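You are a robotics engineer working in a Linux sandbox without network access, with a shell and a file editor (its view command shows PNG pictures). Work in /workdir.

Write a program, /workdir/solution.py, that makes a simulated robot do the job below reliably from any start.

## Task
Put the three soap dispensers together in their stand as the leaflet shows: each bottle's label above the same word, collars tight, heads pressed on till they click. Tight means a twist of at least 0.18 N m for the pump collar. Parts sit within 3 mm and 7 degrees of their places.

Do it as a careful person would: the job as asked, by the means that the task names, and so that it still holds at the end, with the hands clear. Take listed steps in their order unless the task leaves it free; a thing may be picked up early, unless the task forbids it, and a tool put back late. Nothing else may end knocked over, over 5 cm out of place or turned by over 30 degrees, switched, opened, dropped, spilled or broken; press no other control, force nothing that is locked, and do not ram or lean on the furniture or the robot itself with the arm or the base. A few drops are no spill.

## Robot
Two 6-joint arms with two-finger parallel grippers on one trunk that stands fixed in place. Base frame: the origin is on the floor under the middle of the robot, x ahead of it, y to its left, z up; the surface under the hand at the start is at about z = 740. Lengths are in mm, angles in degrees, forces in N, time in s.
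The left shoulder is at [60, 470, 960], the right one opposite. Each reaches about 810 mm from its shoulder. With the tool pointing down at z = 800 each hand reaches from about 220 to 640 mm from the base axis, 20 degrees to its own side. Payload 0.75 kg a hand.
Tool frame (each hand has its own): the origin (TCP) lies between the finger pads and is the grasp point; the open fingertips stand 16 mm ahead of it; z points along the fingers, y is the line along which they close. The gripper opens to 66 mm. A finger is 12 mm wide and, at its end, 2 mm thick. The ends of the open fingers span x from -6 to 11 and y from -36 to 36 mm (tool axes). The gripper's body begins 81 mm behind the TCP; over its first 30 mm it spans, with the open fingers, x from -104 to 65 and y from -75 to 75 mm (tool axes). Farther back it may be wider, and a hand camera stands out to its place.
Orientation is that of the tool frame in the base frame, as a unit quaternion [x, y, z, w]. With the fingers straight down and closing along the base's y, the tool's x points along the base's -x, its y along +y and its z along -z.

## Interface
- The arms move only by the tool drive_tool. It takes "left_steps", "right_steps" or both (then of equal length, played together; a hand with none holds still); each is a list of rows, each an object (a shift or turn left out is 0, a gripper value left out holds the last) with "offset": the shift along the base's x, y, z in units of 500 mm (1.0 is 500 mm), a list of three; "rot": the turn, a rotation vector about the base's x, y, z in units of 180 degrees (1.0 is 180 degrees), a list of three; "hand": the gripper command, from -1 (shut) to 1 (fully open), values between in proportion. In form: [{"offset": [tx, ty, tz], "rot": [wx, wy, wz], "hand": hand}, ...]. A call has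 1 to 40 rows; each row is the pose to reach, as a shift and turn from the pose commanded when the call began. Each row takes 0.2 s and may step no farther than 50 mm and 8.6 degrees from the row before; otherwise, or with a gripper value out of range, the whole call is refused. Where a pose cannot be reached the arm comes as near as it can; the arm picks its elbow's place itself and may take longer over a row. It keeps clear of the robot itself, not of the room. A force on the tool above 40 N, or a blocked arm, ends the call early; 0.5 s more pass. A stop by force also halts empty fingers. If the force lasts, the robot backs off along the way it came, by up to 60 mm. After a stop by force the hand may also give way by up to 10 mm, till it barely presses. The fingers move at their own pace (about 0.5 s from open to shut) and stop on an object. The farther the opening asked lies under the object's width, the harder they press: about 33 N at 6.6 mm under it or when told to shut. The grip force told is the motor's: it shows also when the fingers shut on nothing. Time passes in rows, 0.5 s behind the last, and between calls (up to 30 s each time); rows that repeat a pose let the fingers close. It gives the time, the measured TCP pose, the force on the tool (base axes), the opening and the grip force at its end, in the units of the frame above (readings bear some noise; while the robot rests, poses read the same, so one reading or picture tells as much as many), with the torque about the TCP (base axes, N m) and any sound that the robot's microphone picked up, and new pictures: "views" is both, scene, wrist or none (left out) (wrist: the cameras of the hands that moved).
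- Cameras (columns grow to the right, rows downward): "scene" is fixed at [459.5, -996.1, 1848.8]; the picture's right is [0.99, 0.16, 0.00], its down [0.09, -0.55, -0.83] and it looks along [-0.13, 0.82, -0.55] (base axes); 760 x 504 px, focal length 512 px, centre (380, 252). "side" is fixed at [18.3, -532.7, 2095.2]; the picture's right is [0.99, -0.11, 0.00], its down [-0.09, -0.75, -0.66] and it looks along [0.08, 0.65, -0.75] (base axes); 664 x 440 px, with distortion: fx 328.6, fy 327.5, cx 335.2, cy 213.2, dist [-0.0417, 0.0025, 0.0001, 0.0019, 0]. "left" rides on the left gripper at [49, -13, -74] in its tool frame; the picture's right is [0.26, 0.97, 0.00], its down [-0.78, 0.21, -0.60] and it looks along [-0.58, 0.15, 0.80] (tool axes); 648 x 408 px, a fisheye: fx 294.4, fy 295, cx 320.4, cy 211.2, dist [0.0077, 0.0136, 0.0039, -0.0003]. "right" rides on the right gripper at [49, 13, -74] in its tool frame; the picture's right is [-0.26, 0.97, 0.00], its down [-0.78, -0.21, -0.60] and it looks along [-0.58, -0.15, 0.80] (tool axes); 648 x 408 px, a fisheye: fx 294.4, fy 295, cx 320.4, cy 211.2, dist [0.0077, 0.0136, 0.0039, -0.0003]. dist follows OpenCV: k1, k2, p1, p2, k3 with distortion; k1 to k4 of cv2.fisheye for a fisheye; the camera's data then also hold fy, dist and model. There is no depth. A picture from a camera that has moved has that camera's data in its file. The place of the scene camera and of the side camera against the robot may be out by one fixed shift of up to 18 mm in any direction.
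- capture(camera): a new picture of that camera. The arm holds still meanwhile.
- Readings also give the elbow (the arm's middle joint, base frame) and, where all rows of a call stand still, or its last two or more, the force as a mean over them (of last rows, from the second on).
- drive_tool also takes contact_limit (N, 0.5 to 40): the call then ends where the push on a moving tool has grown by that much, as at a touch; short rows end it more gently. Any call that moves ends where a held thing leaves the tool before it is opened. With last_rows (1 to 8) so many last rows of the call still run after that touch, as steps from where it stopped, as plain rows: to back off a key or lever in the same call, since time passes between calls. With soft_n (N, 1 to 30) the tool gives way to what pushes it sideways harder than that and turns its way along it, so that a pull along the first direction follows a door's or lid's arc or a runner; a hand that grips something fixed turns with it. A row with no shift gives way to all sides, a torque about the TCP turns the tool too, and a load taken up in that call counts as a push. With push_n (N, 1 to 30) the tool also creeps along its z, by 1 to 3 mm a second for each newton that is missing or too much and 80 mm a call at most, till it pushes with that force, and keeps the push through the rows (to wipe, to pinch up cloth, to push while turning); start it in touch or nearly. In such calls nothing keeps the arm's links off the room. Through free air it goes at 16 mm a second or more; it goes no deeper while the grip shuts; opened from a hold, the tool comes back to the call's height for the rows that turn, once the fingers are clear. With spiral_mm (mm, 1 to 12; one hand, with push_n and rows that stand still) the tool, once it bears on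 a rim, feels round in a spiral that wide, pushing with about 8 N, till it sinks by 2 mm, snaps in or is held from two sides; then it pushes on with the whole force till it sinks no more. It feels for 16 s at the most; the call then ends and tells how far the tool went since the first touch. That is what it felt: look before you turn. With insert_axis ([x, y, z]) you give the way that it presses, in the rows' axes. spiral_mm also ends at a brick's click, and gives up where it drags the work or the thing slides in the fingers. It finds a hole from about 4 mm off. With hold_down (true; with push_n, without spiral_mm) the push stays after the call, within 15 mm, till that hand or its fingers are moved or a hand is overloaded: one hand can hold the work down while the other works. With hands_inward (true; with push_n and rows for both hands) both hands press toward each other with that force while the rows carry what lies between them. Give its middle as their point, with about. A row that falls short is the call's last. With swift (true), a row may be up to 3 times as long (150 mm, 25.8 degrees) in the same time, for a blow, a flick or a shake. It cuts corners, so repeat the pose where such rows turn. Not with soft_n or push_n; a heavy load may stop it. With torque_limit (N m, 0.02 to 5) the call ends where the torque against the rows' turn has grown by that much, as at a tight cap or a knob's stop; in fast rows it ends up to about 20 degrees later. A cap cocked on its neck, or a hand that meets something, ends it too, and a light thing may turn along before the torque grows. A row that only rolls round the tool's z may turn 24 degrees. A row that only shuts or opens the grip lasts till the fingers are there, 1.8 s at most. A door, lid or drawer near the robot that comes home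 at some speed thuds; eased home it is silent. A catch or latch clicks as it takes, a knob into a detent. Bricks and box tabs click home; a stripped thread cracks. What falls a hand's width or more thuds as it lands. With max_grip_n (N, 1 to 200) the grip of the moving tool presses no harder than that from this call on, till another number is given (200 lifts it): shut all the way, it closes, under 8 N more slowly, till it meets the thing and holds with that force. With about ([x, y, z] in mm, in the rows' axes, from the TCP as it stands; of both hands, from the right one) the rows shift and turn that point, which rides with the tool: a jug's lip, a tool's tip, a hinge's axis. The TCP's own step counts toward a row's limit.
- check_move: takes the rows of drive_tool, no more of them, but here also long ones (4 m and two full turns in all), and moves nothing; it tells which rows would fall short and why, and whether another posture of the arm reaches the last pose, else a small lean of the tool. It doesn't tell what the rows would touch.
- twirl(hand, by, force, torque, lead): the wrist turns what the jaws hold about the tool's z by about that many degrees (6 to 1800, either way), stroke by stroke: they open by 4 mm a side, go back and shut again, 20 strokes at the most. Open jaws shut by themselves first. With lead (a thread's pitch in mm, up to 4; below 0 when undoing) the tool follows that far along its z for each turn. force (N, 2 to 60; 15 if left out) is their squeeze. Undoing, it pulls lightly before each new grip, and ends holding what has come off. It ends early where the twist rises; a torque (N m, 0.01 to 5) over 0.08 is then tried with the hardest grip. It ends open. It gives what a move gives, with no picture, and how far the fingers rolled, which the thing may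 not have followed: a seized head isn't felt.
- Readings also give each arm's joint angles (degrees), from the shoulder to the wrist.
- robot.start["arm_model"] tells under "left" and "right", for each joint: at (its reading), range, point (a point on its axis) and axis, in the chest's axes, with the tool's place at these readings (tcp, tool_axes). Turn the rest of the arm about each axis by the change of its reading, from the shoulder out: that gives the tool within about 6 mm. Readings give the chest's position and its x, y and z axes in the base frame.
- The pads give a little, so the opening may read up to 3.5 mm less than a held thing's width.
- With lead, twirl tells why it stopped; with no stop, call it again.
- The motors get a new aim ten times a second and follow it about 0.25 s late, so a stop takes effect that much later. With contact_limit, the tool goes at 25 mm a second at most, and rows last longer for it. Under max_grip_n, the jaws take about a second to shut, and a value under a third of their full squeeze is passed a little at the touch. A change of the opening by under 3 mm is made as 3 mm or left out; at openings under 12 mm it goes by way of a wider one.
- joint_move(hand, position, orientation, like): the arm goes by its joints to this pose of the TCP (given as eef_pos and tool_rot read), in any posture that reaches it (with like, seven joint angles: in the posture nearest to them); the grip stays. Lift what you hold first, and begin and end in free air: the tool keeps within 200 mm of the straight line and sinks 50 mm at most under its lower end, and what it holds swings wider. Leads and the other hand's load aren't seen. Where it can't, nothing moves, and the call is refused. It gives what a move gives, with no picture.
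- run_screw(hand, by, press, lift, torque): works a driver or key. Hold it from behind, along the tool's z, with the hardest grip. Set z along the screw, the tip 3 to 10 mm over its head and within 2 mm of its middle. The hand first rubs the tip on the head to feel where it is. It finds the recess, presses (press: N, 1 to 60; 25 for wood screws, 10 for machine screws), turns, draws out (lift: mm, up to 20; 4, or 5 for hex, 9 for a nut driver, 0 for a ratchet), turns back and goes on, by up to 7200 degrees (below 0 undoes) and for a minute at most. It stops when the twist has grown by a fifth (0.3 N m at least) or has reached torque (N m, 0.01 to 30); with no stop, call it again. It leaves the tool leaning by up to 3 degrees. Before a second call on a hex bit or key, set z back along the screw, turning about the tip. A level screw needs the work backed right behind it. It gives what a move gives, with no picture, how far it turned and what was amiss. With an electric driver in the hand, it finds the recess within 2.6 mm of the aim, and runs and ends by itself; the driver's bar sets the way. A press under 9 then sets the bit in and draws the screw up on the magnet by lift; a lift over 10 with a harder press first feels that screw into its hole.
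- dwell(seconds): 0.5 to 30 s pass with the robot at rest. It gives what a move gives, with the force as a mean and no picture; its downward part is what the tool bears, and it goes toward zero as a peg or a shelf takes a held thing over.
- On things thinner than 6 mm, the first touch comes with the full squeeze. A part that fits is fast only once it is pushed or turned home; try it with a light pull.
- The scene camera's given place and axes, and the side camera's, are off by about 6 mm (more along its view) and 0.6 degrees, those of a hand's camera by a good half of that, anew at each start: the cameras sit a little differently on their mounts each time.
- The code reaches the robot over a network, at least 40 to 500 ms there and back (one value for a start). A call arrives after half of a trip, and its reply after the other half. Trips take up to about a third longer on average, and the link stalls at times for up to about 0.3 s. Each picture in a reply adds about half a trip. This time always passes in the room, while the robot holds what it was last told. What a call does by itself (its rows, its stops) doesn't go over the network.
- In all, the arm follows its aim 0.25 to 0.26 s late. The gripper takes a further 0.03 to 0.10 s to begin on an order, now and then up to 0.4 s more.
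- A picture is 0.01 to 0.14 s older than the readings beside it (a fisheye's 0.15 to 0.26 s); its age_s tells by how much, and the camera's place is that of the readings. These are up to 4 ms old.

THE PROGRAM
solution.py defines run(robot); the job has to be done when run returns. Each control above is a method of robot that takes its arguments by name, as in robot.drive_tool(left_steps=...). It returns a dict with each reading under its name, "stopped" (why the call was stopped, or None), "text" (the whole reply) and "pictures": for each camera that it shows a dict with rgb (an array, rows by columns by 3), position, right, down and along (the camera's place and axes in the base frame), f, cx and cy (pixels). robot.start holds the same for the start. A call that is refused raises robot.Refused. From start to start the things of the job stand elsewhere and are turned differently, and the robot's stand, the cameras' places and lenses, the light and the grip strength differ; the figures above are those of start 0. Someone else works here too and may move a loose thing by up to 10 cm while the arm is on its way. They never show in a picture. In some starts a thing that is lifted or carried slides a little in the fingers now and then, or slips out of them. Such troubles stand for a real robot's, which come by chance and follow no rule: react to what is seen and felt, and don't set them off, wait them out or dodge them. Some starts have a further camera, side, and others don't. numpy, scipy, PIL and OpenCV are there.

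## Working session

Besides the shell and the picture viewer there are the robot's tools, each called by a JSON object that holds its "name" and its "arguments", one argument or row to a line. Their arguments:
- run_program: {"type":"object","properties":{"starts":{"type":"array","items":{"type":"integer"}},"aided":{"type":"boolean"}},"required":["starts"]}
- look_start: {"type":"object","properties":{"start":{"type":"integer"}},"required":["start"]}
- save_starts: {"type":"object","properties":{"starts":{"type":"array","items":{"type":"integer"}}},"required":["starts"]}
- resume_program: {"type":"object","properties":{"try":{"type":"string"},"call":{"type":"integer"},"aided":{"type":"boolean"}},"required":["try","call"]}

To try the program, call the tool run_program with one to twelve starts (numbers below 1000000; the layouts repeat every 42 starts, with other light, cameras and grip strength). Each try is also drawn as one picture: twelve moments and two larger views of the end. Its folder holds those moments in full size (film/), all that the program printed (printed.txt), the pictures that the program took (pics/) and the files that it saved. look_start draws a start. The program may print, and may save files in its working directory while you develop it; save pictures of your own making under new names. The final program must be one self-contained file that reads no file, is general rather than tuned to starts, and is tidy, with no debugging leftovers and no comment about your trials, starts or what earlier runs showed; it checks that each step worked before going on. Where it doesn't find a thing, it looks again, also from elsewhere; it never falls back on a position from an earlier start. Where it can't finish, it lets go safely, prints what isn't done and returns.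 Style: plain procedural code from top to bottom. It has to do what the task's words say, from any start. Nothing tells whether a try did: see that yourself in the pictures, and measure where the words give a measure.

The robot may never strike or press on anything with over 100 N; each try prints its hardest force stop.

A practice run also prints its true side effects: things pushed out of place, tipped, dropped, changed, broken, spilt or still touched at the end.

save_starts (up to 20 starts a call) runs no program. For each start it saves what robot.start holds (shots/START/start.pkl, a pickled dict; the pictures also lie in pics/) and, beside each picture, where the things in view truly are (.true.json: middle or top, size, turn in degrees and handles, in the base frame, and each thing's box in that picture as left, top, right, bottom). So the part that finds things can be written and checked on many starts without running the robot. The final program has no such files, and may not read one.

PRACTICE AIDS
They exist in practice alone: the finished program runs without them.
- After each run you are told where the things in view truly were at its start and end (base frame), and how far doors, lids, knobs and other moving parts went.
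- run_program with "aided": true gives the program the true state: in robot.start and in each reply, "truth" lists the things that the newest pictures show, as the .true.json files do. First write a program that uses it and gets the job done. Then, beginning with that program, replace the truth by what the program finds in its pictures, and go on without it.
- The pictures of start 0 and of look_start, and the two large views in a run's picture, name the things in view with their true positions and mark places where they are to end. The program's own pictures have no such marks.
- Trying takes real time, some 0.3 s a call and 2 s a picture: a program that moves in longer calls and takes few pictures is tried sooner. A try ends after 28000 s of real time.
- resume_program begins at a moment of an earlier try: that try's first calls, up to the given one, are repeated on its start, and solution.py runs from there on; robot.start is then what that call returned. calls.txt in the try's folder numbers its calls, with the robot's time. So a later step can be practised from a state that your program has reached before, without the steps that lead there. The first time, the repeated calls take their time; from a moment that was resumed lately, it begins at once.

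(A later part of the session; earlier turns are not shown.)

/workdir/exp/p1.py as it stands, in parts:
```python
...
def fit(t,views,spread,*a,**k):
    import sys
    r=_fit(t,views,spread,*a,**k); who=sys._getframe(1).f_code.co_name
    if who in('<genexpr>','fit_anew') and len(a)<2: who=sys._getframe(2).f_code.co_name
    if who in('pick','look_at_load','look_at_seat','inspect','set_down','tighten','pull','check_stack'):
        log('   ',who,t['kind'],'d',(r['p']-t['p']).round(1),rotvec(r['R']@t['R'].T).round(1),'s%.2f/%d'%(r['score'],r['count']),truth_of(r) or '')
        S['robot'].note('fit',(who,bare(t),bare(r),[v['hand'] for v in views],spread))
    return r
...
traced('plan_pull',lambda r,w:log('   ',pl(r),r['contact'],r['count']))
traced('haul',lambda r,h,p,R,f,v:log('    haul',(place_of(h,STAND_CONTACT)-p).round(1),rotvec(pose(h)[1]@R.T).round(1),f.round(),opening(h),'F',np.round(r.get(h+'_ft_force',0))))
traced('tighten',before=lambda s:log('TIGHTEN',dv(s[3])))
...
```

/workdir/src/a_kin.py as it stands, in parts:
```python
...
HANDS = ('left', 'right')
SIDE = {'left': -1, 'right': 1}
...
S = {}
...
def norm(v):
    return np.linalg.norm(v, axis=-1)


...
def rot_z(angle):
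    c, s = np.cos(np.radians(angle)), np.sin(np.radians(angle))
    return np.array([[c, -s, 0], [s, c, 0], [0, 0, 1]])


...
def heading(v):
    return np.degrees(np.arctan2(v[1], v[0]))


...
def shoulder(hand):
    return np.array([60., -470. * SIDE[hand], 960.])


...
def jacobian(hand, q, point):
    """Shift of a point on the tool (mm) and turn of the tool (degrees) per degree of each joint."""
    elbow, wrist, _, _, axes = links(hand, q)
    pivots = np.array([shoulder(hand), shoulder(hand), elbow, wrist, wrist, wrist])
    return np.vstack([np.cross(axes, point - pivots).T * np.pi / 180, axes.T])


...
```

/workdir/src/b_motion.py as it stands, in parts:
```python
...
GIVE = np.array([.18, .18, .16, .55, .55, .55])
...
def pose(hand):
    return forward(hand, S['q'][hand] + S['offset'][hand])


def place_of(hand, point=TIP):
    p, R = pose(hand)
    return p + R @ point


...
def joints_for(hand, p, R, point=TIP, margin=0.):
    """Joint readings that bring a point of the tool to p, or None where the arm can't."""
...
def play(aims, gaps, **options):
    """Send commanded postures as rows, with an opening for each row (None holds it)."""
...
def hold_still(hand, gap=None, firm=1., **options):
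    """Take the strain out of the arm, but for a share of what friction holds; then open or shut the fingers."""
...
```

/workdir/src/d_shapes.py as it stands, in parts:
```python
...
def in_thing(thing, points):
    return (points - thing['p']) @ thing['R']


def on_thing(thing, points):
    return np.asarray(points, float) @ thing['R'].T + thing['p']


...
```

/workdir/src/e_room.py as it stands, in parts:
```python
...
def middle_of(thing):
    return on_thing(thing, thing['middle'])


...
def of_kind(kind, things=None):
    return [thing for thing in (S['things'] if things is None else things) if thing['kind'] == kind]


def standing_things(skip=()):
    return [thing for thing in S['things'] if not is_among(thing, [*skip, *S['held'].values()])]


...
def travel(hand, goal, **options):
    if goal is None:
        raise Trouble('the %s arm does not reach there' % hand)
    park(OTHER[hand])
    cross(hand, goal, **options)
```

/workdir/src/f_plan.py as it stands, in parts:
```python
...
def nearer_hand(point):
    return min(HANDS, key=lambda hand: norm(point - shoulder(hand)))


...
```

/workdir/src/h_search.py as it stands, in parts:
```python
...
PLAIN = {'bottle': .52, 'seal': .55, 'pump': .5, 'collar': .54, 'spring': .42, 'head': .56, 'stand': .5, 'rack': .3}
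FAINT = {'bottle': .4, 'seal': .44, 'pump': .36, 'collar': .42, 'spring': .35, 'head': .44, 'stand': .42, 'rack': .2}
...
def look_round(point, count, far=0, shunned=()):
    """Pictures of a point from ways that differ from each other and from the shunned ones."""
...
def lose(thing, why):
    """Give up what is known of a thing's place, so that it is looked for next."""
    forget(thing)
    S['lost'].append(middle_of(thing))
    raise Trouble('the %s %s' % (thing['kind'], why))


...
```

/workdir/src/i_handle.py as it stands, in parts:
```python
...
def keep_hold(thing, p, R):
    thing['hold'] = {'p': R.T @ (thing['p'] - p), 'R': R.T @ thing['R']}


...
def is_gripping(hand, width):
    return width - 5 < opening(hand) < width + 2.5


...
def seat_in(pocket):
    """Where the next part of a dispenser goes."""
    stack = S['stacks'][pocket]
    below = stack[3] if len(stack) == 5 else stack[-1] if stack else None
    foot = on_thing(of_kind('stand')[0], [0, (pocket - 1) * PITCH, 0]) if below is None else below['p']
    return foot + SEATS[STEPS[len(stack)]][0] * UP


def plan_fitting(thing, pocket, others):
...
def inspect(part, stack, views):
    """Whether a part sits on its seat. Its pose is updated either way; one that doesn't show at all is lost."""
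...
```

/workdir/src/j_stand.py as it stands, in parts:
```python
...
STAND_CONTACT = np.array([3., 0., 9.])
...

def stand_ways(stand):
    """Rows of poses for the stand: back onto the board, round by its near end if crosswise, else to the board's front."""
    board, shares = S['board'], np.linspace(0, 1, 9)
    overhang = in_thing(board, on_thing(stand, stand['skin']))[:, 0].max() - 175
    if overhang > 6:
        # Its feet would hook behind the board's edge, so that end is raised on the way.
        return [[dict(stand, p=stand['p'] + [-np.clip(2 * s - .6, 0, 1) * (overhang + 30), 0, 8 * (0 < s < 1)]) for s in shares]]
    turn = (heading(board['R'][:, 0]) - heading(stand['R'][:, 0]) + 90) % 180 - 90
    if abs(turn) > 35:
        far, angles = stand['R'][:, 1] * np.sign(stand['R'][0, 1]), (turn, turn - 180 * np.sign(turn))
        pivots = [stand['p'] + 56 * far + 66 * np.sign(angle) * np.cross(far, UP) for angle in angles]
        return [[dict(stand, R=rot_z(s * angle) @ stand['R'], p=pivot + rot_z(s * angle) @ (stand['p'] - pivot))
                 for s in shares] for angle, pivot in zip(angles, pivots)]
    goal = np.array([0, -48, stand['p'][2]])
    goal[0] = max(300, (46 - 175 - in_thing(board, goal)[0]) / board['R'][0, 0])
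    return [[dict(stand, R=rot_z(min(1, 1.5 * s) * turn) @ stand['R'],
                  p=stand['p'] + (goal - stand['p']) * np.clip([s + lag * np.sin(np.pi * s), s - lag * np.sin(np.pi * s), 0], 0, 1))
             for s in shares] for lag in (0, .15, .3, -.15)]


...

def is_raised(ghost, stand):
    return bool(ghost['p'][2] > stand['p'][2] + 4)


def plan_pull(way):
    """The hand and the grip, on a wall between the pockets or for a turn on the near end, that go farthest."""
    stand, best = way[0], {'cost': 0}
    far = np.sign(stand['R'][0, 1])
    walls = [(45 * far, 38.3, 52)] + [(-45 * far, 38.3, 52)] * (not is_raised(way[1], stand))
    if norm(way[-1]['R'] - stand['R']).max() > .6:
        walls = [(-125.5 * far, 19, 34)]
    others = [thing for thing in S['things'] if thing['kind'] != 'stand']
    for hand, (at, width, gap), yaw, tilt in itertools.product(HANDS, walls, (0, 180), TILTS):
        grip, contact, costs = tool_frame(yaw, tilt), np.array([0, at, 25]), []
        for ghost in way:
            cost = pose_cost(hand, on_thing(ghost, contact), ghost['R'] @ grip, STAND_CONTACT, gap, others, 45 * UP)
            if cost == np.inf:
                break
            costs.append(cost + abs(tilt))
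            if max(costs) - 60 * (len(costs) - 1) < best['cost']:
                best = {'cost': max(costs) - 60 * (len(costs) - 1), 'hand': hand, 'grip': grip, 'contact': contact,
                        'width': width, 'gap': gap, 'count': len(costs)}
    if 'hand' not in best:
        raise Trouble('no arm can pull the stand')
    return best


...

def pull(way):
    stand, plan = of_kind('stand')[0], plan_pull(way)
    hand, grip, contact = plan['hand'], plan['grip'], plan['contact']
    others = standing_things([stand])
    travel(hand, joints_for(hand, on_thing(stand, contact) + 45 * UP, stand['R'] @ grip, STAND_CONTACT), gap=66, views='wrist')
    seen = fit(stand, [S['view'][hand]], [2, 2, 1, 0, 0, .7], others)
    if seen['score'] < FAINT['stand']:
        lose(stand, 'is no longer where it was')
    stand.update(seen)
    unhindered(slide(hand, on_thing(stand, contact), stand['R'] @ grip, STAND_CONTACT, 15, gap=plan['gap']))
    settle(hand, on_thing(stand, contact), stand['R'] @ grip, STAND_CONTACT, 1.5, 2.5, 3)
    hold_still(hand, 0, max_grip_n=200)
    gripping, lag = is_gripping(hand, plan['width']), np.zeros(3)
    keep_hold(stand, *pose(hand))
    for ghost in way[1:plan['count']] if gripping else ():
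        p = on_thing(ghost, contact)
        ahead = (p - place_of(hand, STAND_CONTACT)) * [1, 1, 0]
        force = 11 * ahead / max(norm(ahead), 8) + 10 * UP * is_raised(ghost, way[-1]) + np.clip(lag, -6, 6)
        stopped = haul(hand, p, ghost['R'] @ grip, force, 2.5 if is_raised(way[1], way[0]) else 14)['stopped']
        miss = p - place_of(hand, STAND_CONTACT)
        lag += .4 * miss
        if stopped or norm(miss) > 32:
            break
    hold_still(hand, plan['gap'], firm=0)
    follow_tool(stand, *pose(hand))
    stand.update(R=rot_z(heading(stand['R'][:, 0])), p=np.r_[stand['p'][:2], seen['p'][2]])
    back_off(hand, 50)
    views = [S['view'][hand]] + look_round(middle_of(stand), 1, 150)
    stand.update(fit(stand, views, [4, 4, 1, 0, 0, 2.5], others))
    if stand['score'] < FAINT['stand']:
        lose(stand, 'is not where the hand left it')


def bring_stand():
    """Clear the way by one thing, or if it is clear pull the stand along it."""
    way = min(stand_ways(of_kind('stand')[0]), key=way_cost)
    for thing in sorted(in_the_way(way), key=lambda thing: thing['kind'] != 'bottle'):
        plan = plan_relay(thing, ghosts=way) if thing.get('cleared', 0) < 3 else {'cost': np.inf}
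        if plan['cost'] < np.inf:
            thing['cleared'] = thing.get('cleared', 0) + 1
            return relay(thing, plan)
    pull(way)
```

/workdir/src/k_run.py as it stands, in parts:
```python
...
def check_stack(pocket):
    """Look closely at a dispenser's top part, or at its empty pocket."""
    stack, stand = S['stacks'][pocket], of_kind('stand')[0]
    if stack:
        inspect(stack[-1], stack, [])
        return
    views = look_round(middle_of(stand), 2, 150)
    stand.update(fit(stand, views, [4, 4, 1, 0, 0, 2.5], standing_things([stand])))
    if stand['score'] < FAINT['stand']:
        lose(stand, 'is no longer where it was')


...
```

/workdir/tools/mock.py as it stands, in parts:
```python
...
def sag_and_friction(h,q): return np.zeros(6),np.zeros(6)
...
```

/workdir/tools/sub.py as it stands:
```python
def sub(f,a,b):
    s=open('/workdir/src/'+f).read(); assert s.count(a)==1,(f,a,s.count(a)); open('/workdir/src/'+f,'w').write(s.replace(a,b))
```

```bash
cd /workdir; cp -r src src_old9; diff src_old8/j_stand.py src/j_stand.py; for d in 022_start1207 023_start1249; do echo == $d; grep -n -E "PULL|haul|pull|##|  !" runs/$d/dev.txt | head -40 | cut -c1-200; done; cat /tmp/b.py
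```

```text
77c77
< def haul(hand, p, R, force):
---
> def haul(hand, p, R, force, speed):
79c79
<     path = line_path(hand, p, R, STAND_CONTACT, 14)
---
>     path = line_path(hand, p, R, STAND_CONTACT, speed)
87c87
<     aims = [aim + (S['aim'][hand] - aims[0]) * max(0, 1 - row / 3) for row, aim in enumerate(aims)]
---
>     aims = [aim + (S['aim'][hand] - aims[0]) * max(0, 1 - row / max(3, len(path) / 2)) for row, aim in enumerate(aims)]
108,109c108,109
<         force = 11 * ahead / max(norm(ahead), 8) + 7 * UP * is_raised(ghost, way[-1]) + np.clip(lag, -6, 6)
<         stopped = haul(hand, p, ghost['R'] @ grip, force)['stopped']
---
>         force = 11 * ahead / max(norm(ahead), 8) + 10 * UP * is_raised(ghost, way[-1]) + np.clip(lag, -6, 6)
>         stopped = haul(hand, p, ghost['R'] @ grip, force, 2.5 if is_raised(way[1], way[0]) else 14)['stopped']
== 022_start1207
24:24 115s PULL stand [513.3 -70.9 750.6] yaw 91 tilt 0 ('T', [512, -76], -179.0, 1, [750.0, 786.0]) s0.61 to stand [455.8 -70.9 750.6] yaw 91 tilt 0
26:25 120s     pull stand d [-1.  -1.7 -0.8] [ 0.   0.  -0.6] s0.53/200 ('T', [512, -76], -179.0, 1, [750.0, 786.0])
28:31 129s     haul [-0.1 -0.9 -7.6] [ 0.1  0.3 -0.3] [0. 1. 7.] 38.4
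29:32 130s     haul [-1.9 -2.1 -7. ] [-0.6  0.6  0.3] [ 0.  2. 10.] 38.4
30:33 131s   ! ['stopped in row 2 (right hand): the force on the tool passed its limit at 40 N (the readings are from after the stop); the commanded pose is now the me']
31:33 131s     haul [ 6.  -5.  -7.3] [-0.4  0.5 -0.4] [-8.  4. 13.] 38.4
33:36 138s     pull stand d [ 0.6  1.6 -0.2] [ 0.   0.  -0.5] s0.53/342 ('T', [510, -79], -179.0, 1, [750.0, 786.0])
34:36 138s PULL stand [510.1 -74.7 749.7] yaw 90 tilt 0 ('T', [510, -79], -179.0, 1, [750.0, 786.0]) s0.53 to stand [456.6 -74.7 749.7] yaw 90 tilt 0
36:37 142s     pull stand d [ 0.1 -0.7 -0.1] [ 0.  0. -0.] s0.52/190 ('T', [510, -79], -179.0, 1, [750.0, 786.0])
38:40 147s     haul [ 0.6  0.8 -8.7] [ 0.1 -0.1  0. ] [-1. -2.  7.] 38.4
39:41 149s   ! ['stopped in row 2 (right hand): the force on the tool passed its limit at 40 N (the readings are from after the stop); the commanded pose is now the me']
40:41 149s     haul [-1.4 -3.  -8.2] [-0.4  0.4 -0.4] [-1. -1. 10.] 38.4
42:44 156s     pull stand d [0.9 0.5 0.5] [ 0.   0.  -0.3] s0.53/352 ('T', [508, -83], 180.0, 1, [750.0, 786.0])
43:44 156s PULL stand [508.5 -79.1 750.1] yaw 90 tilt 0 ('T', [508, -83], 180.0, 1, [750.0, 786.0]) s0.53 to stand [456.2 -79.1 750.1] yaw 90 tilt 0
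45:45 160s     pull stand d [-0.4 -0.3 -0.6] [0.  0.  0.1] s0.52/208 ('T', [508, -83], 180.0, 1, [750.0, 786.0])
47:48 165s     haul [-0.  -0.7 -8. ] [-0.2  0.2  0.2] [-0.  1.  7.] 38.4
48:49 166s     haul [-0.2 -1.  -7.9] [-0.4  0.1  0.1] [ 0.  1. 10.] 38.4
49:50 167s   ! ['stopped in row 2 (right hand): the force on the tool passed its limit at 40 N (the readings are from after the stop); the commanded pose is now the me']
50:50 167s     haul [ 5.  -3.1 -7.8] [-0.6  0.4 -0.1] [-10.   2.  13.] 38.4
52:53 174s     pull stand d [-1.1  0.3  0.4] [ 0.   0.  -0.2] s0.55/348 ('T', [505, -85], 180.0, 1, [750.0, 786.0])
53:53 174s PULL stand [505.  -80.7 749.8] yaw 89 tilt 0 ('T', [505, -85], 180.0, 1, [750.0, 786.0]) s0.55 to stand [456.  -80.7 749.8] yaw 89 tilt 0
55:54 178s     pull stand d [ 0.  -0.6  0.3] [ 0.  0. -0.] s0.52/208 ('T', [505, -85], 180.0, 1, [750.0, 786.0])
57:57 183s     haul [-0.  -2.6 -8.3] [-0.7  0.2 -0. ] [-0.  3.  7.] 38.4
58:58 184s     haul [ 0.  -2.6 -8. ] [-0.6  0.1  0. ] [ 0.  5. 10.] 38.4
59:59 185s   ! ['stopped in row 2 (right hand): the force on the tool passed its limit at 40 N (the readings are from after the stop); the commanded pose is now the me']
60:59 185s     haul [ 6.9 -3.2 -7.9] [ 0.2 -0.2 -0.1] [-10.   6.  13.] 38.4
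62:62 192s     pull stand d [-0.2  0.6 -0.4] [ 0.   0.  -0.1] s0.53/358 ('T', [504, -86], 179.0, 1, [750.0, 786.0])
63:62 192s PULL stand [504.1 -81.9 749.6] yaw 89 tilt 0 ('T', [504, -86], 179.0, 1, [750.0, 786.0]) s0.53 to stand [455.8 -81.9 749.6] yaw 89 tilt 0
65:63 196s     pull stand d [ 0.  -0.5  0.1] [ 0.  0. -0.] s0.51/204 ('T', [504, -86], 179.0, 1, [750.0, 786.0])
67:66 202s     haul [ 0.1 -1.5 -6.9] [-0.4 -0.3 -0.2] [-1.  2.  7.] 38.4
68:67 203s     haul [-0.4 -3.7 -5.3] [-0.7  0.2  0.6] [-0.  3. 10.] 38.4
69:68 204s     haul [ 4.7 -4.9 -5.4] [ 0.  -0.1 -0.3] [-9.  7. 12.] 38.4
70:69 205s   ! ['stopped in row 2 (right hand): the force on the tool passed its limit at 40 N (the readings are from after the stop); the commanded pose is now the me']
71:69 205s     haul [11.3 -5.6 -5.3] [-0.1  0.2 -0.1] [-12.   7.  13.] 38.4
73:72 212s     pull stand d [-2.  -0.5  1.5] [ 0.  -0.   0.3] s0.55/337 ('T', [496, -90], 179.0, 0, [752.0, 786.0])
74:72 212s PULL stand [495.8 -86.5 751.2] yaw 89 tilt 0 ('T', [496, -90], 179.0, 0, [752.0, 786.0]) s0.55 to stand [455.8 -86.5 751.2] yaw 89 tilt 0
76:73 216s     pull stand d [-0.5  0.8 -0.6] [0.  0.  0.1] s0.53/202 ('T', [496, -90], 179.0, 0, [752.0, 786.0])
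78:77 222s     haul [-2.4 -1.9 -8.9] [-0.8  0.4  0.3] [ 0. -0.  7.] 38.4
79:78 223s     haul [-0.3 -1.4 -6.3] [-0.8 -0.   0.7] [ 4.  3. 11.] 38.4
80:79 224s   ! ['stopped in row 2 (right hand): the force on the tool passed its limit at 40 N (the readings are from after the stop); the commanded pose is now the me']
== 023_start1249
27:19 115s PULL stand [513.9 -70.8 752.2] yaw 91 tilt 0 ('T', [512, -76], -179.0, 1, [750.0, 786.0]) s0.59 to stand [456.5 -70.8 752.2] yaw 91 tilt 0
29:20 122s     pull stand d [-1.4 -0.5 -0.6] [ 0.   0.  -0.1] s0.56/225 ('T', [512, -76], -179.0, 1, [750.0, 786.0])
31:23 129s     haul [-1.6  0.5 -9.5] [-0.2 -0.   0.4] [ 2.  1. 10.] 38.2 F [  6.   4. -20.]
32:24 131s     haul [ 1.6 -0.3 -5.2] [-0.4 -1.   0.9] [ 3. -1. 14.] 38.2 F [ 21.  14. -22.]
33:25 133s   ! ['stopped in row 4 (right hand): the force on the tool passed its limit at 40 N (the readings are from after the stop); the commanded pose is now the me']
34:25 133s     haul [  8.5  -3.9 -10.6] [-0.7  0.5 -0.1] [-11.   0.  16.] 38.2 F [-22. -11.  -2.]
36:28 140s     pull stand d [-1.6  0.2  0.1] [ 0.   0.  -1.4] s0.59/355 ('T', [513, -79], -179.0, 1, [750.0, 786.0])
37:28 140s PULL stand [513.  -74.8 751.7] yaw 91 tilt 0 ('T', [513, -79], -179.0, 1, [750.0, 786.0]) s0.59 to stand [456.8 -74.8 751.7] yaw 91 tilt 0
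39:29 144s     pull stand d [-0.1  0.1 -0.1] [ 0.   0.  -0.1] s0.56/226 ('T', [513, -79], -179.0, 1, [750.0, 786.0])
41:32 151s   ! ['stopped in row 7 (right hand): the force on the tool passed its limit at 40 N (the readings are from after the stop); the commanded pose is now the me']
42:32 151s     haul [-0.5 -1.  -9.1] [-0.2  0.4 -0. ] [-0. -0. 10.] 38.2 F [-15.  -8.  -1.]
44:35 158s     pull stand d [0.2 0.4 0.1] [ 0.   0.  -0.4] s0.57/368 ('T', [511, -80], -179.0, 1, [750.0, 786.0])
45:35 158s PULL stand [511.7 -75.7 751.6] yaw 90 tilt 0 ('T', [511, -80], -179.0, 1, [750.0, 786.0]) s0.57 to stand [457.  -75.7 751.6] yaw 90 tilt 0
47:36 162s     pull stand d [-0.2  0.1 -0.1] [ 0.   0.  -0.1] s0.56/224 ('T', [511, -80], -179.0, 1, [750.0, 786.0])
49:39 169s     haul [-0.6 -0.7 -8.8] [-0.6  0.   0.2] [ 0.  1. 10.] 38.2 F [ 25.  15. -22.]
50:40 171s   ! ['stopped in row 6 (right hand): the force on the tool passed its limit at 40 N (the readings are from after the stop); the commanded pose is now the me']
51:40 171s     haul [-0.7 -2.1 -9.9] [-0.8  0.6 -0.3] [ 1.  1. 14.] 38.2 F [-13.  -8.  -1.]
53:43 178s     pull stand d [-1.5  0.  -0. ] [ 0.   0.  -0.8] s0.57/355 ('T', [510, -82], 180.0, 1, [750.0, 786.0])
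54:43 178s PULL stand [510.5 -77.1 751.5] yaw 90 tilt 0 ('T', [510, -82], 180.0, 1, [750.0, 786.0]) s0.57 to stand [456.9 -77.1 751.5] yaw 90 tilt 0
56:44 182s     pull stand d [-0.  -0.2  0.1] [ 0. -0. -0.] s0.56/225 ('T', [510, -82], 180.0, 1, [750.0, 786.0])
58:47 189s     haul [-0.2 -1.6 -8.5] [-0.4  0.3 -0.1] [-0.  0. 10.] 38.2 F [ 19.  10. -21.]
59:48 191s   ! ['stopped in row 7 (right hand): the force on the tool passed its limit at 40 N (the readings are from after the stop); the commanded pose is now the me']
60:48 191s     haul [-0.6 -2.2 -8.2] [-0.5  0.5 -0.1] [ 0.  3. 13.] 38.2 F [-13.  -6.  -0.]
62:51 198s     pull stand d [-0.6  0.2 -0.2] [ 0.   0.  -0.3] s0.57/359 ('T', [509, -84], 179.0, 1, [750.0, 786.0])
63:51 198s PULL stand [509.3 -78.8 751.4] yaw 89 tilt 0 ('T', [509, -84], 179.0, 1, [750.0, 786.0]) s0.57 to stand [456.5 -78.8 751.4] yaw 89 tilt 0
65:52 202s     pull stand d [ 0.1 -0.2  0.3] [-0.  0.  0.] s0.56/226 ('T', [509, -84], 179.0, 1, [750.0, 786.0])
67:55 209s   ! ['stopped in row 7 (right hand): the force on the tool passed its limit at 40 N (the readings are from after the stop); the commanded pose is now the me']
68:55 209s     haul [ 0.1 -1.1 -8.9] [-0.3  0.2  0.3] [-0.  1. 10.] 38.2 F [-12.  -6.  -1.]
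70:58 216s     pull stand d [ 0.3  0.9 -0.6] [0.  0.  0.3] s0.58/366 ('T', [508, -84], 179.0, 1, [750.0, 786.0])
71:58 216s PULL stand [508.7 -78.3 751.1] yaw 90 tilt 0 ('T', [508, -84], 179.0, 1, [750.0, 786.0]) s0.58 to stand [456.9 -78.3 751.1] yaw 90 tilt 0
73:59 221s     pull stand d [-0.1 -0.5  0.4] [ 0.   0.  -0.6] s0.56/223 ('T', [508, -84], 179.0, 1, [750.0, 786.0])
75:62 228s     haul [-1.2 -1.4 -7.3] [-0.3 -0.1  0.6] [-1.  2. 10.] 38.2 F [  4.   3. -19.]
76:63 230s     haul [ 0.5  0.9 -3.5] [-0.2 -1.   1.6] [ 2.  2. 13.] 38.2 F [ 13.   7. -20.]
77:64 231s   ! ['stopped in row 5 (right hand): the force on the tool passed its limit at 40 N (the readings are from after the stop); the commanded pose is now the me']
78:64 231s     haul [ 2.7 -1.8 -7.3] [-0.1  0.2  1.1] [-11.  -1.  14.] 38.2 F [-19.  -9.   2.]
80:67 238s     pull stand d [0.4 0.9 0.7] [0.  0.  0.3] s0.59/369 ('T', [503, -85], -179.0, 0, [752.0, 786.0])
81:67 238s PULL stand [503.1 -79.8 752.2] yaw 91 tilt 0 ('T', [503, -85], -179.0, 0, [752.0, 786.0]) s0.59 to stand [456.5 -79.8 752.2] yaw 91 tilt 0
83:68 247s     pull stand d [-0.1  0.5  0.1] [ 0.   0.  -0.5] s0.64/191 ('T', [503, -85], -179.0, 0, [752.0, 786.0])
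85:71 254s     haul [-1.5 -0.6 -9.4] [-0.4  0.5  0.6] [ 0. -0. 10.] 38.2 F [  7.   6. -22.]
86:72 256s     haul [ 1.2 -2.2 -7.2] [-0.4 -0.2  0.9] [ 3.  1. 14.] 38.2 F [ 14.  10. -20.]
exec(open('/workdir/tools/load.py').read())
import sys
for d in sys.argv[1:]:
    L=[l for l in load(d) if l[1]!='note']; print(d); last={}
    for l in L:
        for t in l[3].get('truth') or []:
            if t['name'] in('dispenser board','dispenser stand','pump holder'):
                k=(t['centre'],t['yaw'],t['tilt'],t['foot_top_z'])
                if t['name'] not in last or np.abs(np.subtract(last[t['name']][0],k[0])).max()>(2.5 if 'stand' not in t['name'] else 12) or last[t['name']][3]!=k[3]: print('  ',l[0],t['name'],k); last[t['name']]=k
```

```bash
cd /workdir; cat > /tmp/ed.py <<'EOF'
exec(open('/workdir/tools/sub.py').read())
f='j_stand.py'
sub(f,'''def stand_ways(stand):
    """Rows of poses for the stand: back onto the board, round by its near end if crosswise, else to the board's front."""
    board, shares = S['board'], np.linspace(0, 1, 9)
    overhang = in_thing(board, on_thing(stand, stand['skin']))[:, 0].max() - 175
    if overhang > 6:
        # Its feet would hook behind the board's edge, so that end is raised on the way.
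        return [[dict(stand, p=stand['p'] + [-np.clip(2 * s - .6, 0, 1) * (overhang + 30), 0, 8 * (0 < s < 1)]) for s in shares]]
''','''def turned_about(thing, pivot, angle):
    return dict(thing, R=rot_z(angle) @ thing['R'], p=pivot + rot_z(angle) @ (thing['p'] - pivot))


def overhang_of(stand):
    """How far both corners of its far end stand out over the board's back edge."""
    corners = on_thing(stand, [[x, y, 0] for x in (-40, 40) for y in (-135, 135)])
    return np.sort(in_thing(S['board'], corners)[:, 0])[2] - 175


def is_hooked(stand):
    """Whether its feet have dropped behind the board's edge, so that a pull would drag the board along."""
    return overhang_of(stand) > 6


def stand_ways(stand):
    """Rows of poses for the stand: back onto the board, round by its near end if crosswise, else to the board's front."""
    board, shares = S['board'], np.linspace(0, 1, 9)
    if is_hooked(stand):
        pivot = shoulder(nearer_hand(stand['p']))
        angle = np.clip(np.degrees((overhang_of(stand) + 12) / (stand['p'] - pivot)[1]), -9, 9)
        return [[turned_about(stand, pivot, s * angle) for s in shares]]
''')
sub(f,'''        return [[dict(stand, R=rot_z(s * angle) @ stand['R'], p=pivot + rot_z(s * angle) @ (stand['p'] - pivot))
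                 for s in shares] for angle, pivot in zip(angles, pivots)]
''','''        return [[turned_about(stand, pivot, s * angle) for s in shares] for angle, pivot in zip(angles, pivots)]
''')
sub(f,'''def is_raised(ghost, stand):
    return bool(ghost['p'][2] > stand['p'][2] + 4)


''','')
sub(f,'''    walls = [(45 * far, 38.3, 52)] + [(-45 * far, 38.3, 52)] * (not is_raised(way[1], stand))
    if norm(way[-1]['R'] - stand['R']).max() > .6:
        walls = [(-125.5 * far, 19, 34)]
''','''    hands, walls = HANDS, [(45 * far, 38.3, 52), (-45 * far, 38.3, 52)]
    if is_hooked(stand):
        hands, walls = [nearer_hand(stand['p'])], walls[:1]
    elif norm(way[-1]['R'] - stand['R']).max() > .6:
        walls = [(-125.5 * far, 19, 34)]
''')
sub(f,'itertools.product(HANDS, walls,','itertools.product(hands, walls,')
sub(f,'''def haul(hand, p, R, force, speed):''','''def hoist(hand, angle):
    """Lift no harder than needed, as the stretched arm has little to spare; then swing by the first joint while that goes lightly."""
    q, height = S['q'][hand], place_of(hand)[2]
    lever = np.degrees(jacobian(hand, q, place_of(hand))[2]) / 1000
    for force in range(11, 27, 3):
        if place_of(hand)[2] < height + 2.5 and not S['reply']['stopped']:
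            play({hand: [q + sag_and_friction(hand, q)[0] + GIVE * force * lever] * 2}, [None] * 2)
    step = np.array([SIDE[hand] * angle / 6, 0, 0, 0, 0, 0])
    for _ in range(6):
        if abs(S['aim'][hand][0] - S['q'][hand][0]) < .9 and not S['reply']['stopped']:
            play({hand: np.linspace(S['aim'][hand], S['aim'][hand] + step, 4)[1:]}, [None] * 3)


def haul(hand, p, R, force):''')
sub(f,'STAND_CONTACT, speed)','STAND_CONTACT, 14)')
sub(f,'row / max(3, len(path) / 2))','row / 3)')
sub(f,'''def pull(way):
''','''def drag(plan, way):
    hand, lag = plan['hand'], np.zeros(3)
    for ghost in way[1:plan['count']]:
        p = on_thing(ghost, plan['contact'])
        ahead = (p - place_of(hand, STAND_CONTACT)) * [1, 1, 0]
        force = 11 * ahead / max(norm(ahead), 8) + np.clip(lag, -6, 6)
        stopped = haul(hand, p, ghost['R'] @ plan['grip'], force)['stopped']
        miss = p - place_of(hand, STAND_CONTACT)
        lag += .4 * miss
        if stopped or norm(miss) > 32:
            break


def locate_stand(views):
    stand = of_kind('stand')[0]
    for spread in ([4, 4, 1, 0, 0, 2.5], [8, 8, 1, 0, 0, 6]):
        seen = fit(stand, views, spread, standing_things([stand]))
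        if seen['score'] > PLAIN['stand']:
            break
    if seen['score'] < FAINT['stand']:
        lose(stand, 'is not where it should be')
    stand.update(seen)


def pull(way):
''')
sub(f,'''    others = standing_things([stand])
    travel(hand, joints_for(hand, on_thing(stand, contact)''','''    hooked = is_hooked(stand)
    travel(hand, joints_for(hand, on_thing(stand, contact)''')
sub(f,"[2, 2, 1, 0, 0, .7], others)","[2, 2, 1, 0, 0, .7], standing_things([stand]))")
s=open('/workdir/src/'+f).read()
a=s.index("    gripping, lag = is_gripping"); b=s.index("    hold_still(hand, plan['gap'], firm=0)")
s=s[:a]+'''    keep_hold(stand, *pose(hand))
    if is_gripping(hand, plan['width']) and hooked:
        hoist(hand, heading((way[-1]['R'] @ way[0]['R'].T)[:, 0]))
    elif is_gripping(hand, plan['width']):
        drag(plan, way)
'''+s[b:]
a=s.index("    views = [S['view'][hand]] + look_round(middle_of(stand), 1, 150)"); b=s.index("def bring_stand")
s=s[:a]+'''    locate_stand([S['view'][hand]] + look_round(middle_of(stand), 1, 150))


'''+s[b:]
open('/workdir/src/'+f,'w').write(s)
sub('k_run.py','''    stack, stand = S['stacks'][pocket], of_kind('stand')[0]
    if stack:
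        inspect(stack[-1], stack, [])
        return
    views = look_round(middle_of(stand), 2, 150)
    stand.update(fit(stand, views, [4, 4, 1, 0, 0, 2.5], standing_things([stand])))
    if stand['score'] < FAINT['stand']:
        lose(stand, 'is no longer where it was')
''','''    stack = S['stacks'][pocket]
    if stack:
        inspect(stack[-1], stack, [])
    else:
        locate_stand(look_round(middle_of(of_kind('stand')[0]), 2, 150))
''')
EOF
python /tmp/ed.py; grep -n "way\[0\]\|way = " src/j_stand.py; sed -i "s/lambda r,h,p,R,f,v:log('    haul'/lambda r,h,p,R,f:log('    haul'/; s/'tighten','pull','check_stack'/'tighten','pull','locate_stand','bottle_lean','check_stack'/" exp/p1.py; cat exp/r1.py
```

```text
66:    stand, best = way[0], {'cost': 0}
154:        hoist(hand, heading((way[-1]['R'] @ way[0]['R'].T)[:, 0]))
166:    way = min(stand_ways(of_kind('stand')[0]), key=way_cost)
MOST_TROUBLES=7
CAP=1000
class Stop(Exception): pass
_nm=next_move
def next_move():
    if S['reply']['clock']>CAP and not any(t is not None for t in S['held'].values()): log('CAP'); S['troubles']=99; return
    _nm()
def virtual(t,k):
    log('VIRTUAL',say(t)); t['virtual']=True
    S['stacks'][k].append(dict(t,p=seat_in(k),tight=True,clicked=False))
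_loose=loose_parts
def loose_parts(kind): return [t for t in _loose(kind) if not t.get('virtual')]
_fit_part=fit_part
def fit_part(t,k,p):
    if t['kind']=='bottle': return _fit_part(t,k,p)
    if t['kind']!='pump' and inside_board(t['p'])<8 and not t.get('moved'):
        plan=plan_relay(t); t['moved']=1
        if plan['cost']<np.inf: return relay(t,plan)
    virtual(t,k)
_install=install
def install(kind):
    for t in loose_parts(kind):
        if kind!='bottle' and not is_tilted(t) and (kind=='pump' or inside_board(t['p'])>8 and t['p'][0]<590):
            return virtual(t,[k for k,s in enumerate(S['stacks']) if len(s)==STEPS.index(kind)][0])
    _install(kind)
def final_report(): pass
```

```bash
cd /workdir; cat /tmp/yaw.py; for d in 1219 1220 1221 1249; do echo == $d; grep -n -A14 -E "AIM" runs/023_start$d/dev.txt | grep -E "AIM|inspect|##" | cut -c1-170 | head -30; done
```

```text
exec(open('/workdir/tools/h.py').read())
for d in sys.argv[1:]:
    L,V=searched(d); done=set()
    for l in L:
        if l[1]=='note' and l[2]=='fit' and l[3][1]['kind']=='head' and l[3][0] in('pick','set_down','inspect') and (l[0],l[3][0]) not in done:
            done.add((l[0],l[3][0])); who,t,r,hands,spread=l[3]; r=rebuilt(r)
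            if is_tilted(r): continue
            v=[view_at(V,l[0],hands[0])]; t0=time.process_time()
            c=[fit(dict(r,R=r['R']@rot_z(y)),v,[1.5,1.5,.5,0,0,8],rounds=4) for y in range(0,360,24)]
            dy=[(heading(x['R'][:,0])-heading(r['R'][:,0])+180)%360-180 for x in c]
            near=max([x['score'] for x,y in zip(c,dy) if abs(y)<5]+[0]); k=max([k for k in range(len(c)) if abs(dy[k])>=5],key=lambda k:c[k]['score'])
            print(d[-4:],l[0],who,'s %.2f near %.2f other %.2f at %.0f'%(r['score'],near,c[k]['score'],dy[k]),'margin %.2f'%(r['score']-c[k]['score']),'%.1fs'%(time.process_time()-t0))
== 1219
407:456 1471s AIM 9.4
408-461 1484s     inspect head d [-0.5 -0.4  1. ] [-0.  -0.   0.8] s0.65/211 ('T', [304, -52], -89.0, 0, [897.0, 918.0])
409-461 1484s     inspect head d [-0.1 -0.6  0.8] [-0.6 -0.7  0.8] s0.64/208 ('T', [304, -52], -89.0, 0, [897.0, 918.0])
410-461 1484s     inspect head d [-0.4 -0.6  1.2] [-0.5 -0.3  0.7] s0.65/211 ('T', [304, -52], -89.0, 0, [897.0, 918.0])
== 1220
341:405 1065s AIM 7.2
342-410 1076s     inspect head d [-0.4 -0.2  0.2] [-0.  -0.   1.2] s0.61/191 ('T', [318, -141], -89.0, 1, [896.0, 918.0])
343-410 1076s     inspect head d [ 0.  -0.2  1.3] [-0.  -2.3  1.1] s0.61/190 ('T', [318, -141], -89.0, 1, [896.0, 918.0])
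344-410 1076s     inspect head d [ 0.3 -0.1  2.8] [-0.7 -2.2  1.2] s0.61/191 ('T', [318, -141], -89.0, 1, [896.0, 918.0])
355-423 1109s     inspect head d [ 0.6 -0.7  2.2] [-0.  -0.   1.5] s0.51/193 ('T', [321, 41], -105.0, 0, [896.0, 918.0])
== 1221
326:380 990s AIM 10.8
327-388 1019s     inspect head d [0.6 0.5 2.8] [ 0.   0.  -2.2] s0.54/188 ('T', [309, 38], -80.0, 1, [896.0, 919.0])
328-388 1019s     inspect head d [-0.7  0.3  2.8] [-0.2  4.9 -1.7] s0.55/188 ('T', [309, 38], -80.0, 1, [896.0, 919.0])
329-388 1019s     inspect head d [-0.8  0.2  2.9] [-0.5  5.4 -1.8] s0.54/179 ('T', [309, 38], -80.0, 1, [896.0, 919.0])
331-390 1029s     inspect head d [0.4 0.2 0.7] [ 0.   0.  11.6] s0.62/595 ('T', [309, 38], -80.0, 1, [896.0, 919.0])
332-390 1029s     inspect head d [0.7 0.2 0.2] [-1.3 -1.7 -1.2] s0.55/617 ('T', [309, 38], -80.0, 1, [896.0, 919.0])
333-390 1029s     inspect head d [0.7 0.3 0.2] [-1.1 -1.8 -1.5] s0.55/619 ('T', [309, 38], -80.0, 1, [896.0, 919.0])
334:390 1029s AIM 11.6
335-398 1058s     inspect head d [-0.1  0.6  1.8] [ 0.   0.  -0.3] s0.53/189 ('T', [309, 38], -78.0, 1, [896.0, 919.0])
336-398 1058s     inspect head d [-1.1  0.7  2.3] [ 1.2  4.5 -0.4] s0.53/188 ('T', [309, 38], -78.0, 1, [896.0, 919.0])
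337-398 1058s     inspect head d [-1.2  0.8  2.5] [ 1.3  4.9 -0.2] s0.52/181 ('T', [309, 38], -78.0, 1, [896.0, 919.0])
339-400 1067s     inspect head d [-0.3  0.6 -1.9] [ 0.   0.  -0.9] s0.52/611 ('T', [309, 38], -78.0, 1, [896.0, 919.0])
340-400 1067s     inspect head d [ 0.2  0.4 -1.6] [-0.2 -2.  -0.9] s0.53/618 ('T', [309, 38], -78.0, 1, [896.0, 919.0])
341-400 1067s     inspect head d [ 0.3  0.6 -1.4] [ 0.5 -2.5 -1. ] s0.53/619 ('T', [309, 38], -78.0, 1, [896.0, 919.0])
356:412 1103s AIM -13.7
357-417 1115s     inspect head d [-0.8  0.3  2.1] [-0.  -0.  -0.6] s0.62/202 ('T', [309, 38], -78.0, 1, [896.0, 918.0])
358-417 1115s     inspect head d [-1.   0.   1.9] [-1.1  1.3 -0.4] s0.62/207 ('T', [309, 38], -78.0, 1, [896.0, 918.0])
359-417 1115s     inspect head d [ 0.8 -2.3 -0.2] [-6.4 -1.4 -0.1] s0.64/186 ('T', [309, 38], -78.0, 1, [896.0, 918.0])
== 1249
540:574 1474s AIM 5.8
541-582 1502s     inspect head d [-0.4  0.3 -0.1] [0.  0.  5.9] s0.46/208 ('T', [408, -391], 119.0, 0, [752.0, 773.0])
542-582 1502s     inspect head d [-1.4  0.1 -0.5] [-1.   2.3 -0.4] s0.46/202 ('T', [408, -391], 119.0, 0, [752.0, 773.0])
543-582 1502s     inspect head d [-2.5  0.1 -1.3] [-1.2  5.1 -0.6] s0.46/197 ('T', [408, -391], 119.0, 0, [752.0, 773.0])
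545-584 1512s     inspect head d [0.  0.3 0.9] [0.  0.  6.2] s0.52/626 ('T', [408, -391], 119.0, 0, [752.0, 773.0])
546-584 1512s     inspect head d [0.6 0.1 0.9] [-1.3 -2.6  2.4] s0.52/618 ('T', [408, -391], 119.0, 0, [752.0, 773.0])
547-584 1512s     inspect head d [0.7 0.2 1. ] [-1.1 -2.7  2.7] s0.51/637 ('T', [408, -391], 119.0, 0, [752.0, 773.0])
548:584 1512s AIM 6.2
549-592 1539s     inspect head d [ 0.6 -0.9 -2.5] [0.  0.  1.1] s0.27/206 ('T', [408, -391], 119.0, 0, [752.0, 773.0])
550-592 1539s     inspect head d [ 0.6  0.3 -2.7] [ 4.3 -0.1  0.4] s0.26/204 ('T', [408, -391], 119.0, 0, [752.0, 773.0])
551-592 1539s     inspect head d [ 5.2 -0.4 -3.6] [  0.7 -15.1   2.3] s0.30/198 ('T', [408, -391], 119.0, 0, [752.0, 773.0])
553-594 1549s     inspect head d [ 3.  -1.1  3.4] [0.  0.  3.5] s0.26/622 ('T', [408, -391], 119.0, 0, [752.0, 773.0])
554-594 1549s     inspect head d [ 0.1 -0.   0. ] [-0.   0.   0.4] s0.31/608 ('T', [408, -391], 119.0, 0, [752.0, 773.0])
555-594 1549s     inspect head d [2.8 0.3 6.1] [-11.7  -5.6  -1.2] s0.32/632 ('T', [408, -391], 119.0, 0, [752.0, 773.0])
556-594 1549s     inspect head d [ 3. -0.  6.] [-12.9  -6.2   0.2] s0.30/623 ('T', [408, -391], 119.0, 0, [752.0, 773.0])
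572:607 1587s AIM -13.6
573-612 1599s     inspect head d [-0.1  0.1 -0.1] [-0.   0.  -0.9] s0.60/208 ('T', [408, -391], 119.0, 0, [752.0, 773.0])
574-612 1599s     inspect head d [0.2 0.3 0.4] [ 1.2 -1.1 -0.9] s0.61/207 ('T', [408, -391], 119.0, 0, [752.0, 773.0])
575-612 1599s     inspect head d [0.2 0.3 0.2] [ 1.1 -0.9 -0.9] s0.61/207 ('T', [408, -391], 119.0, 0, [752.0, 773.0])
```

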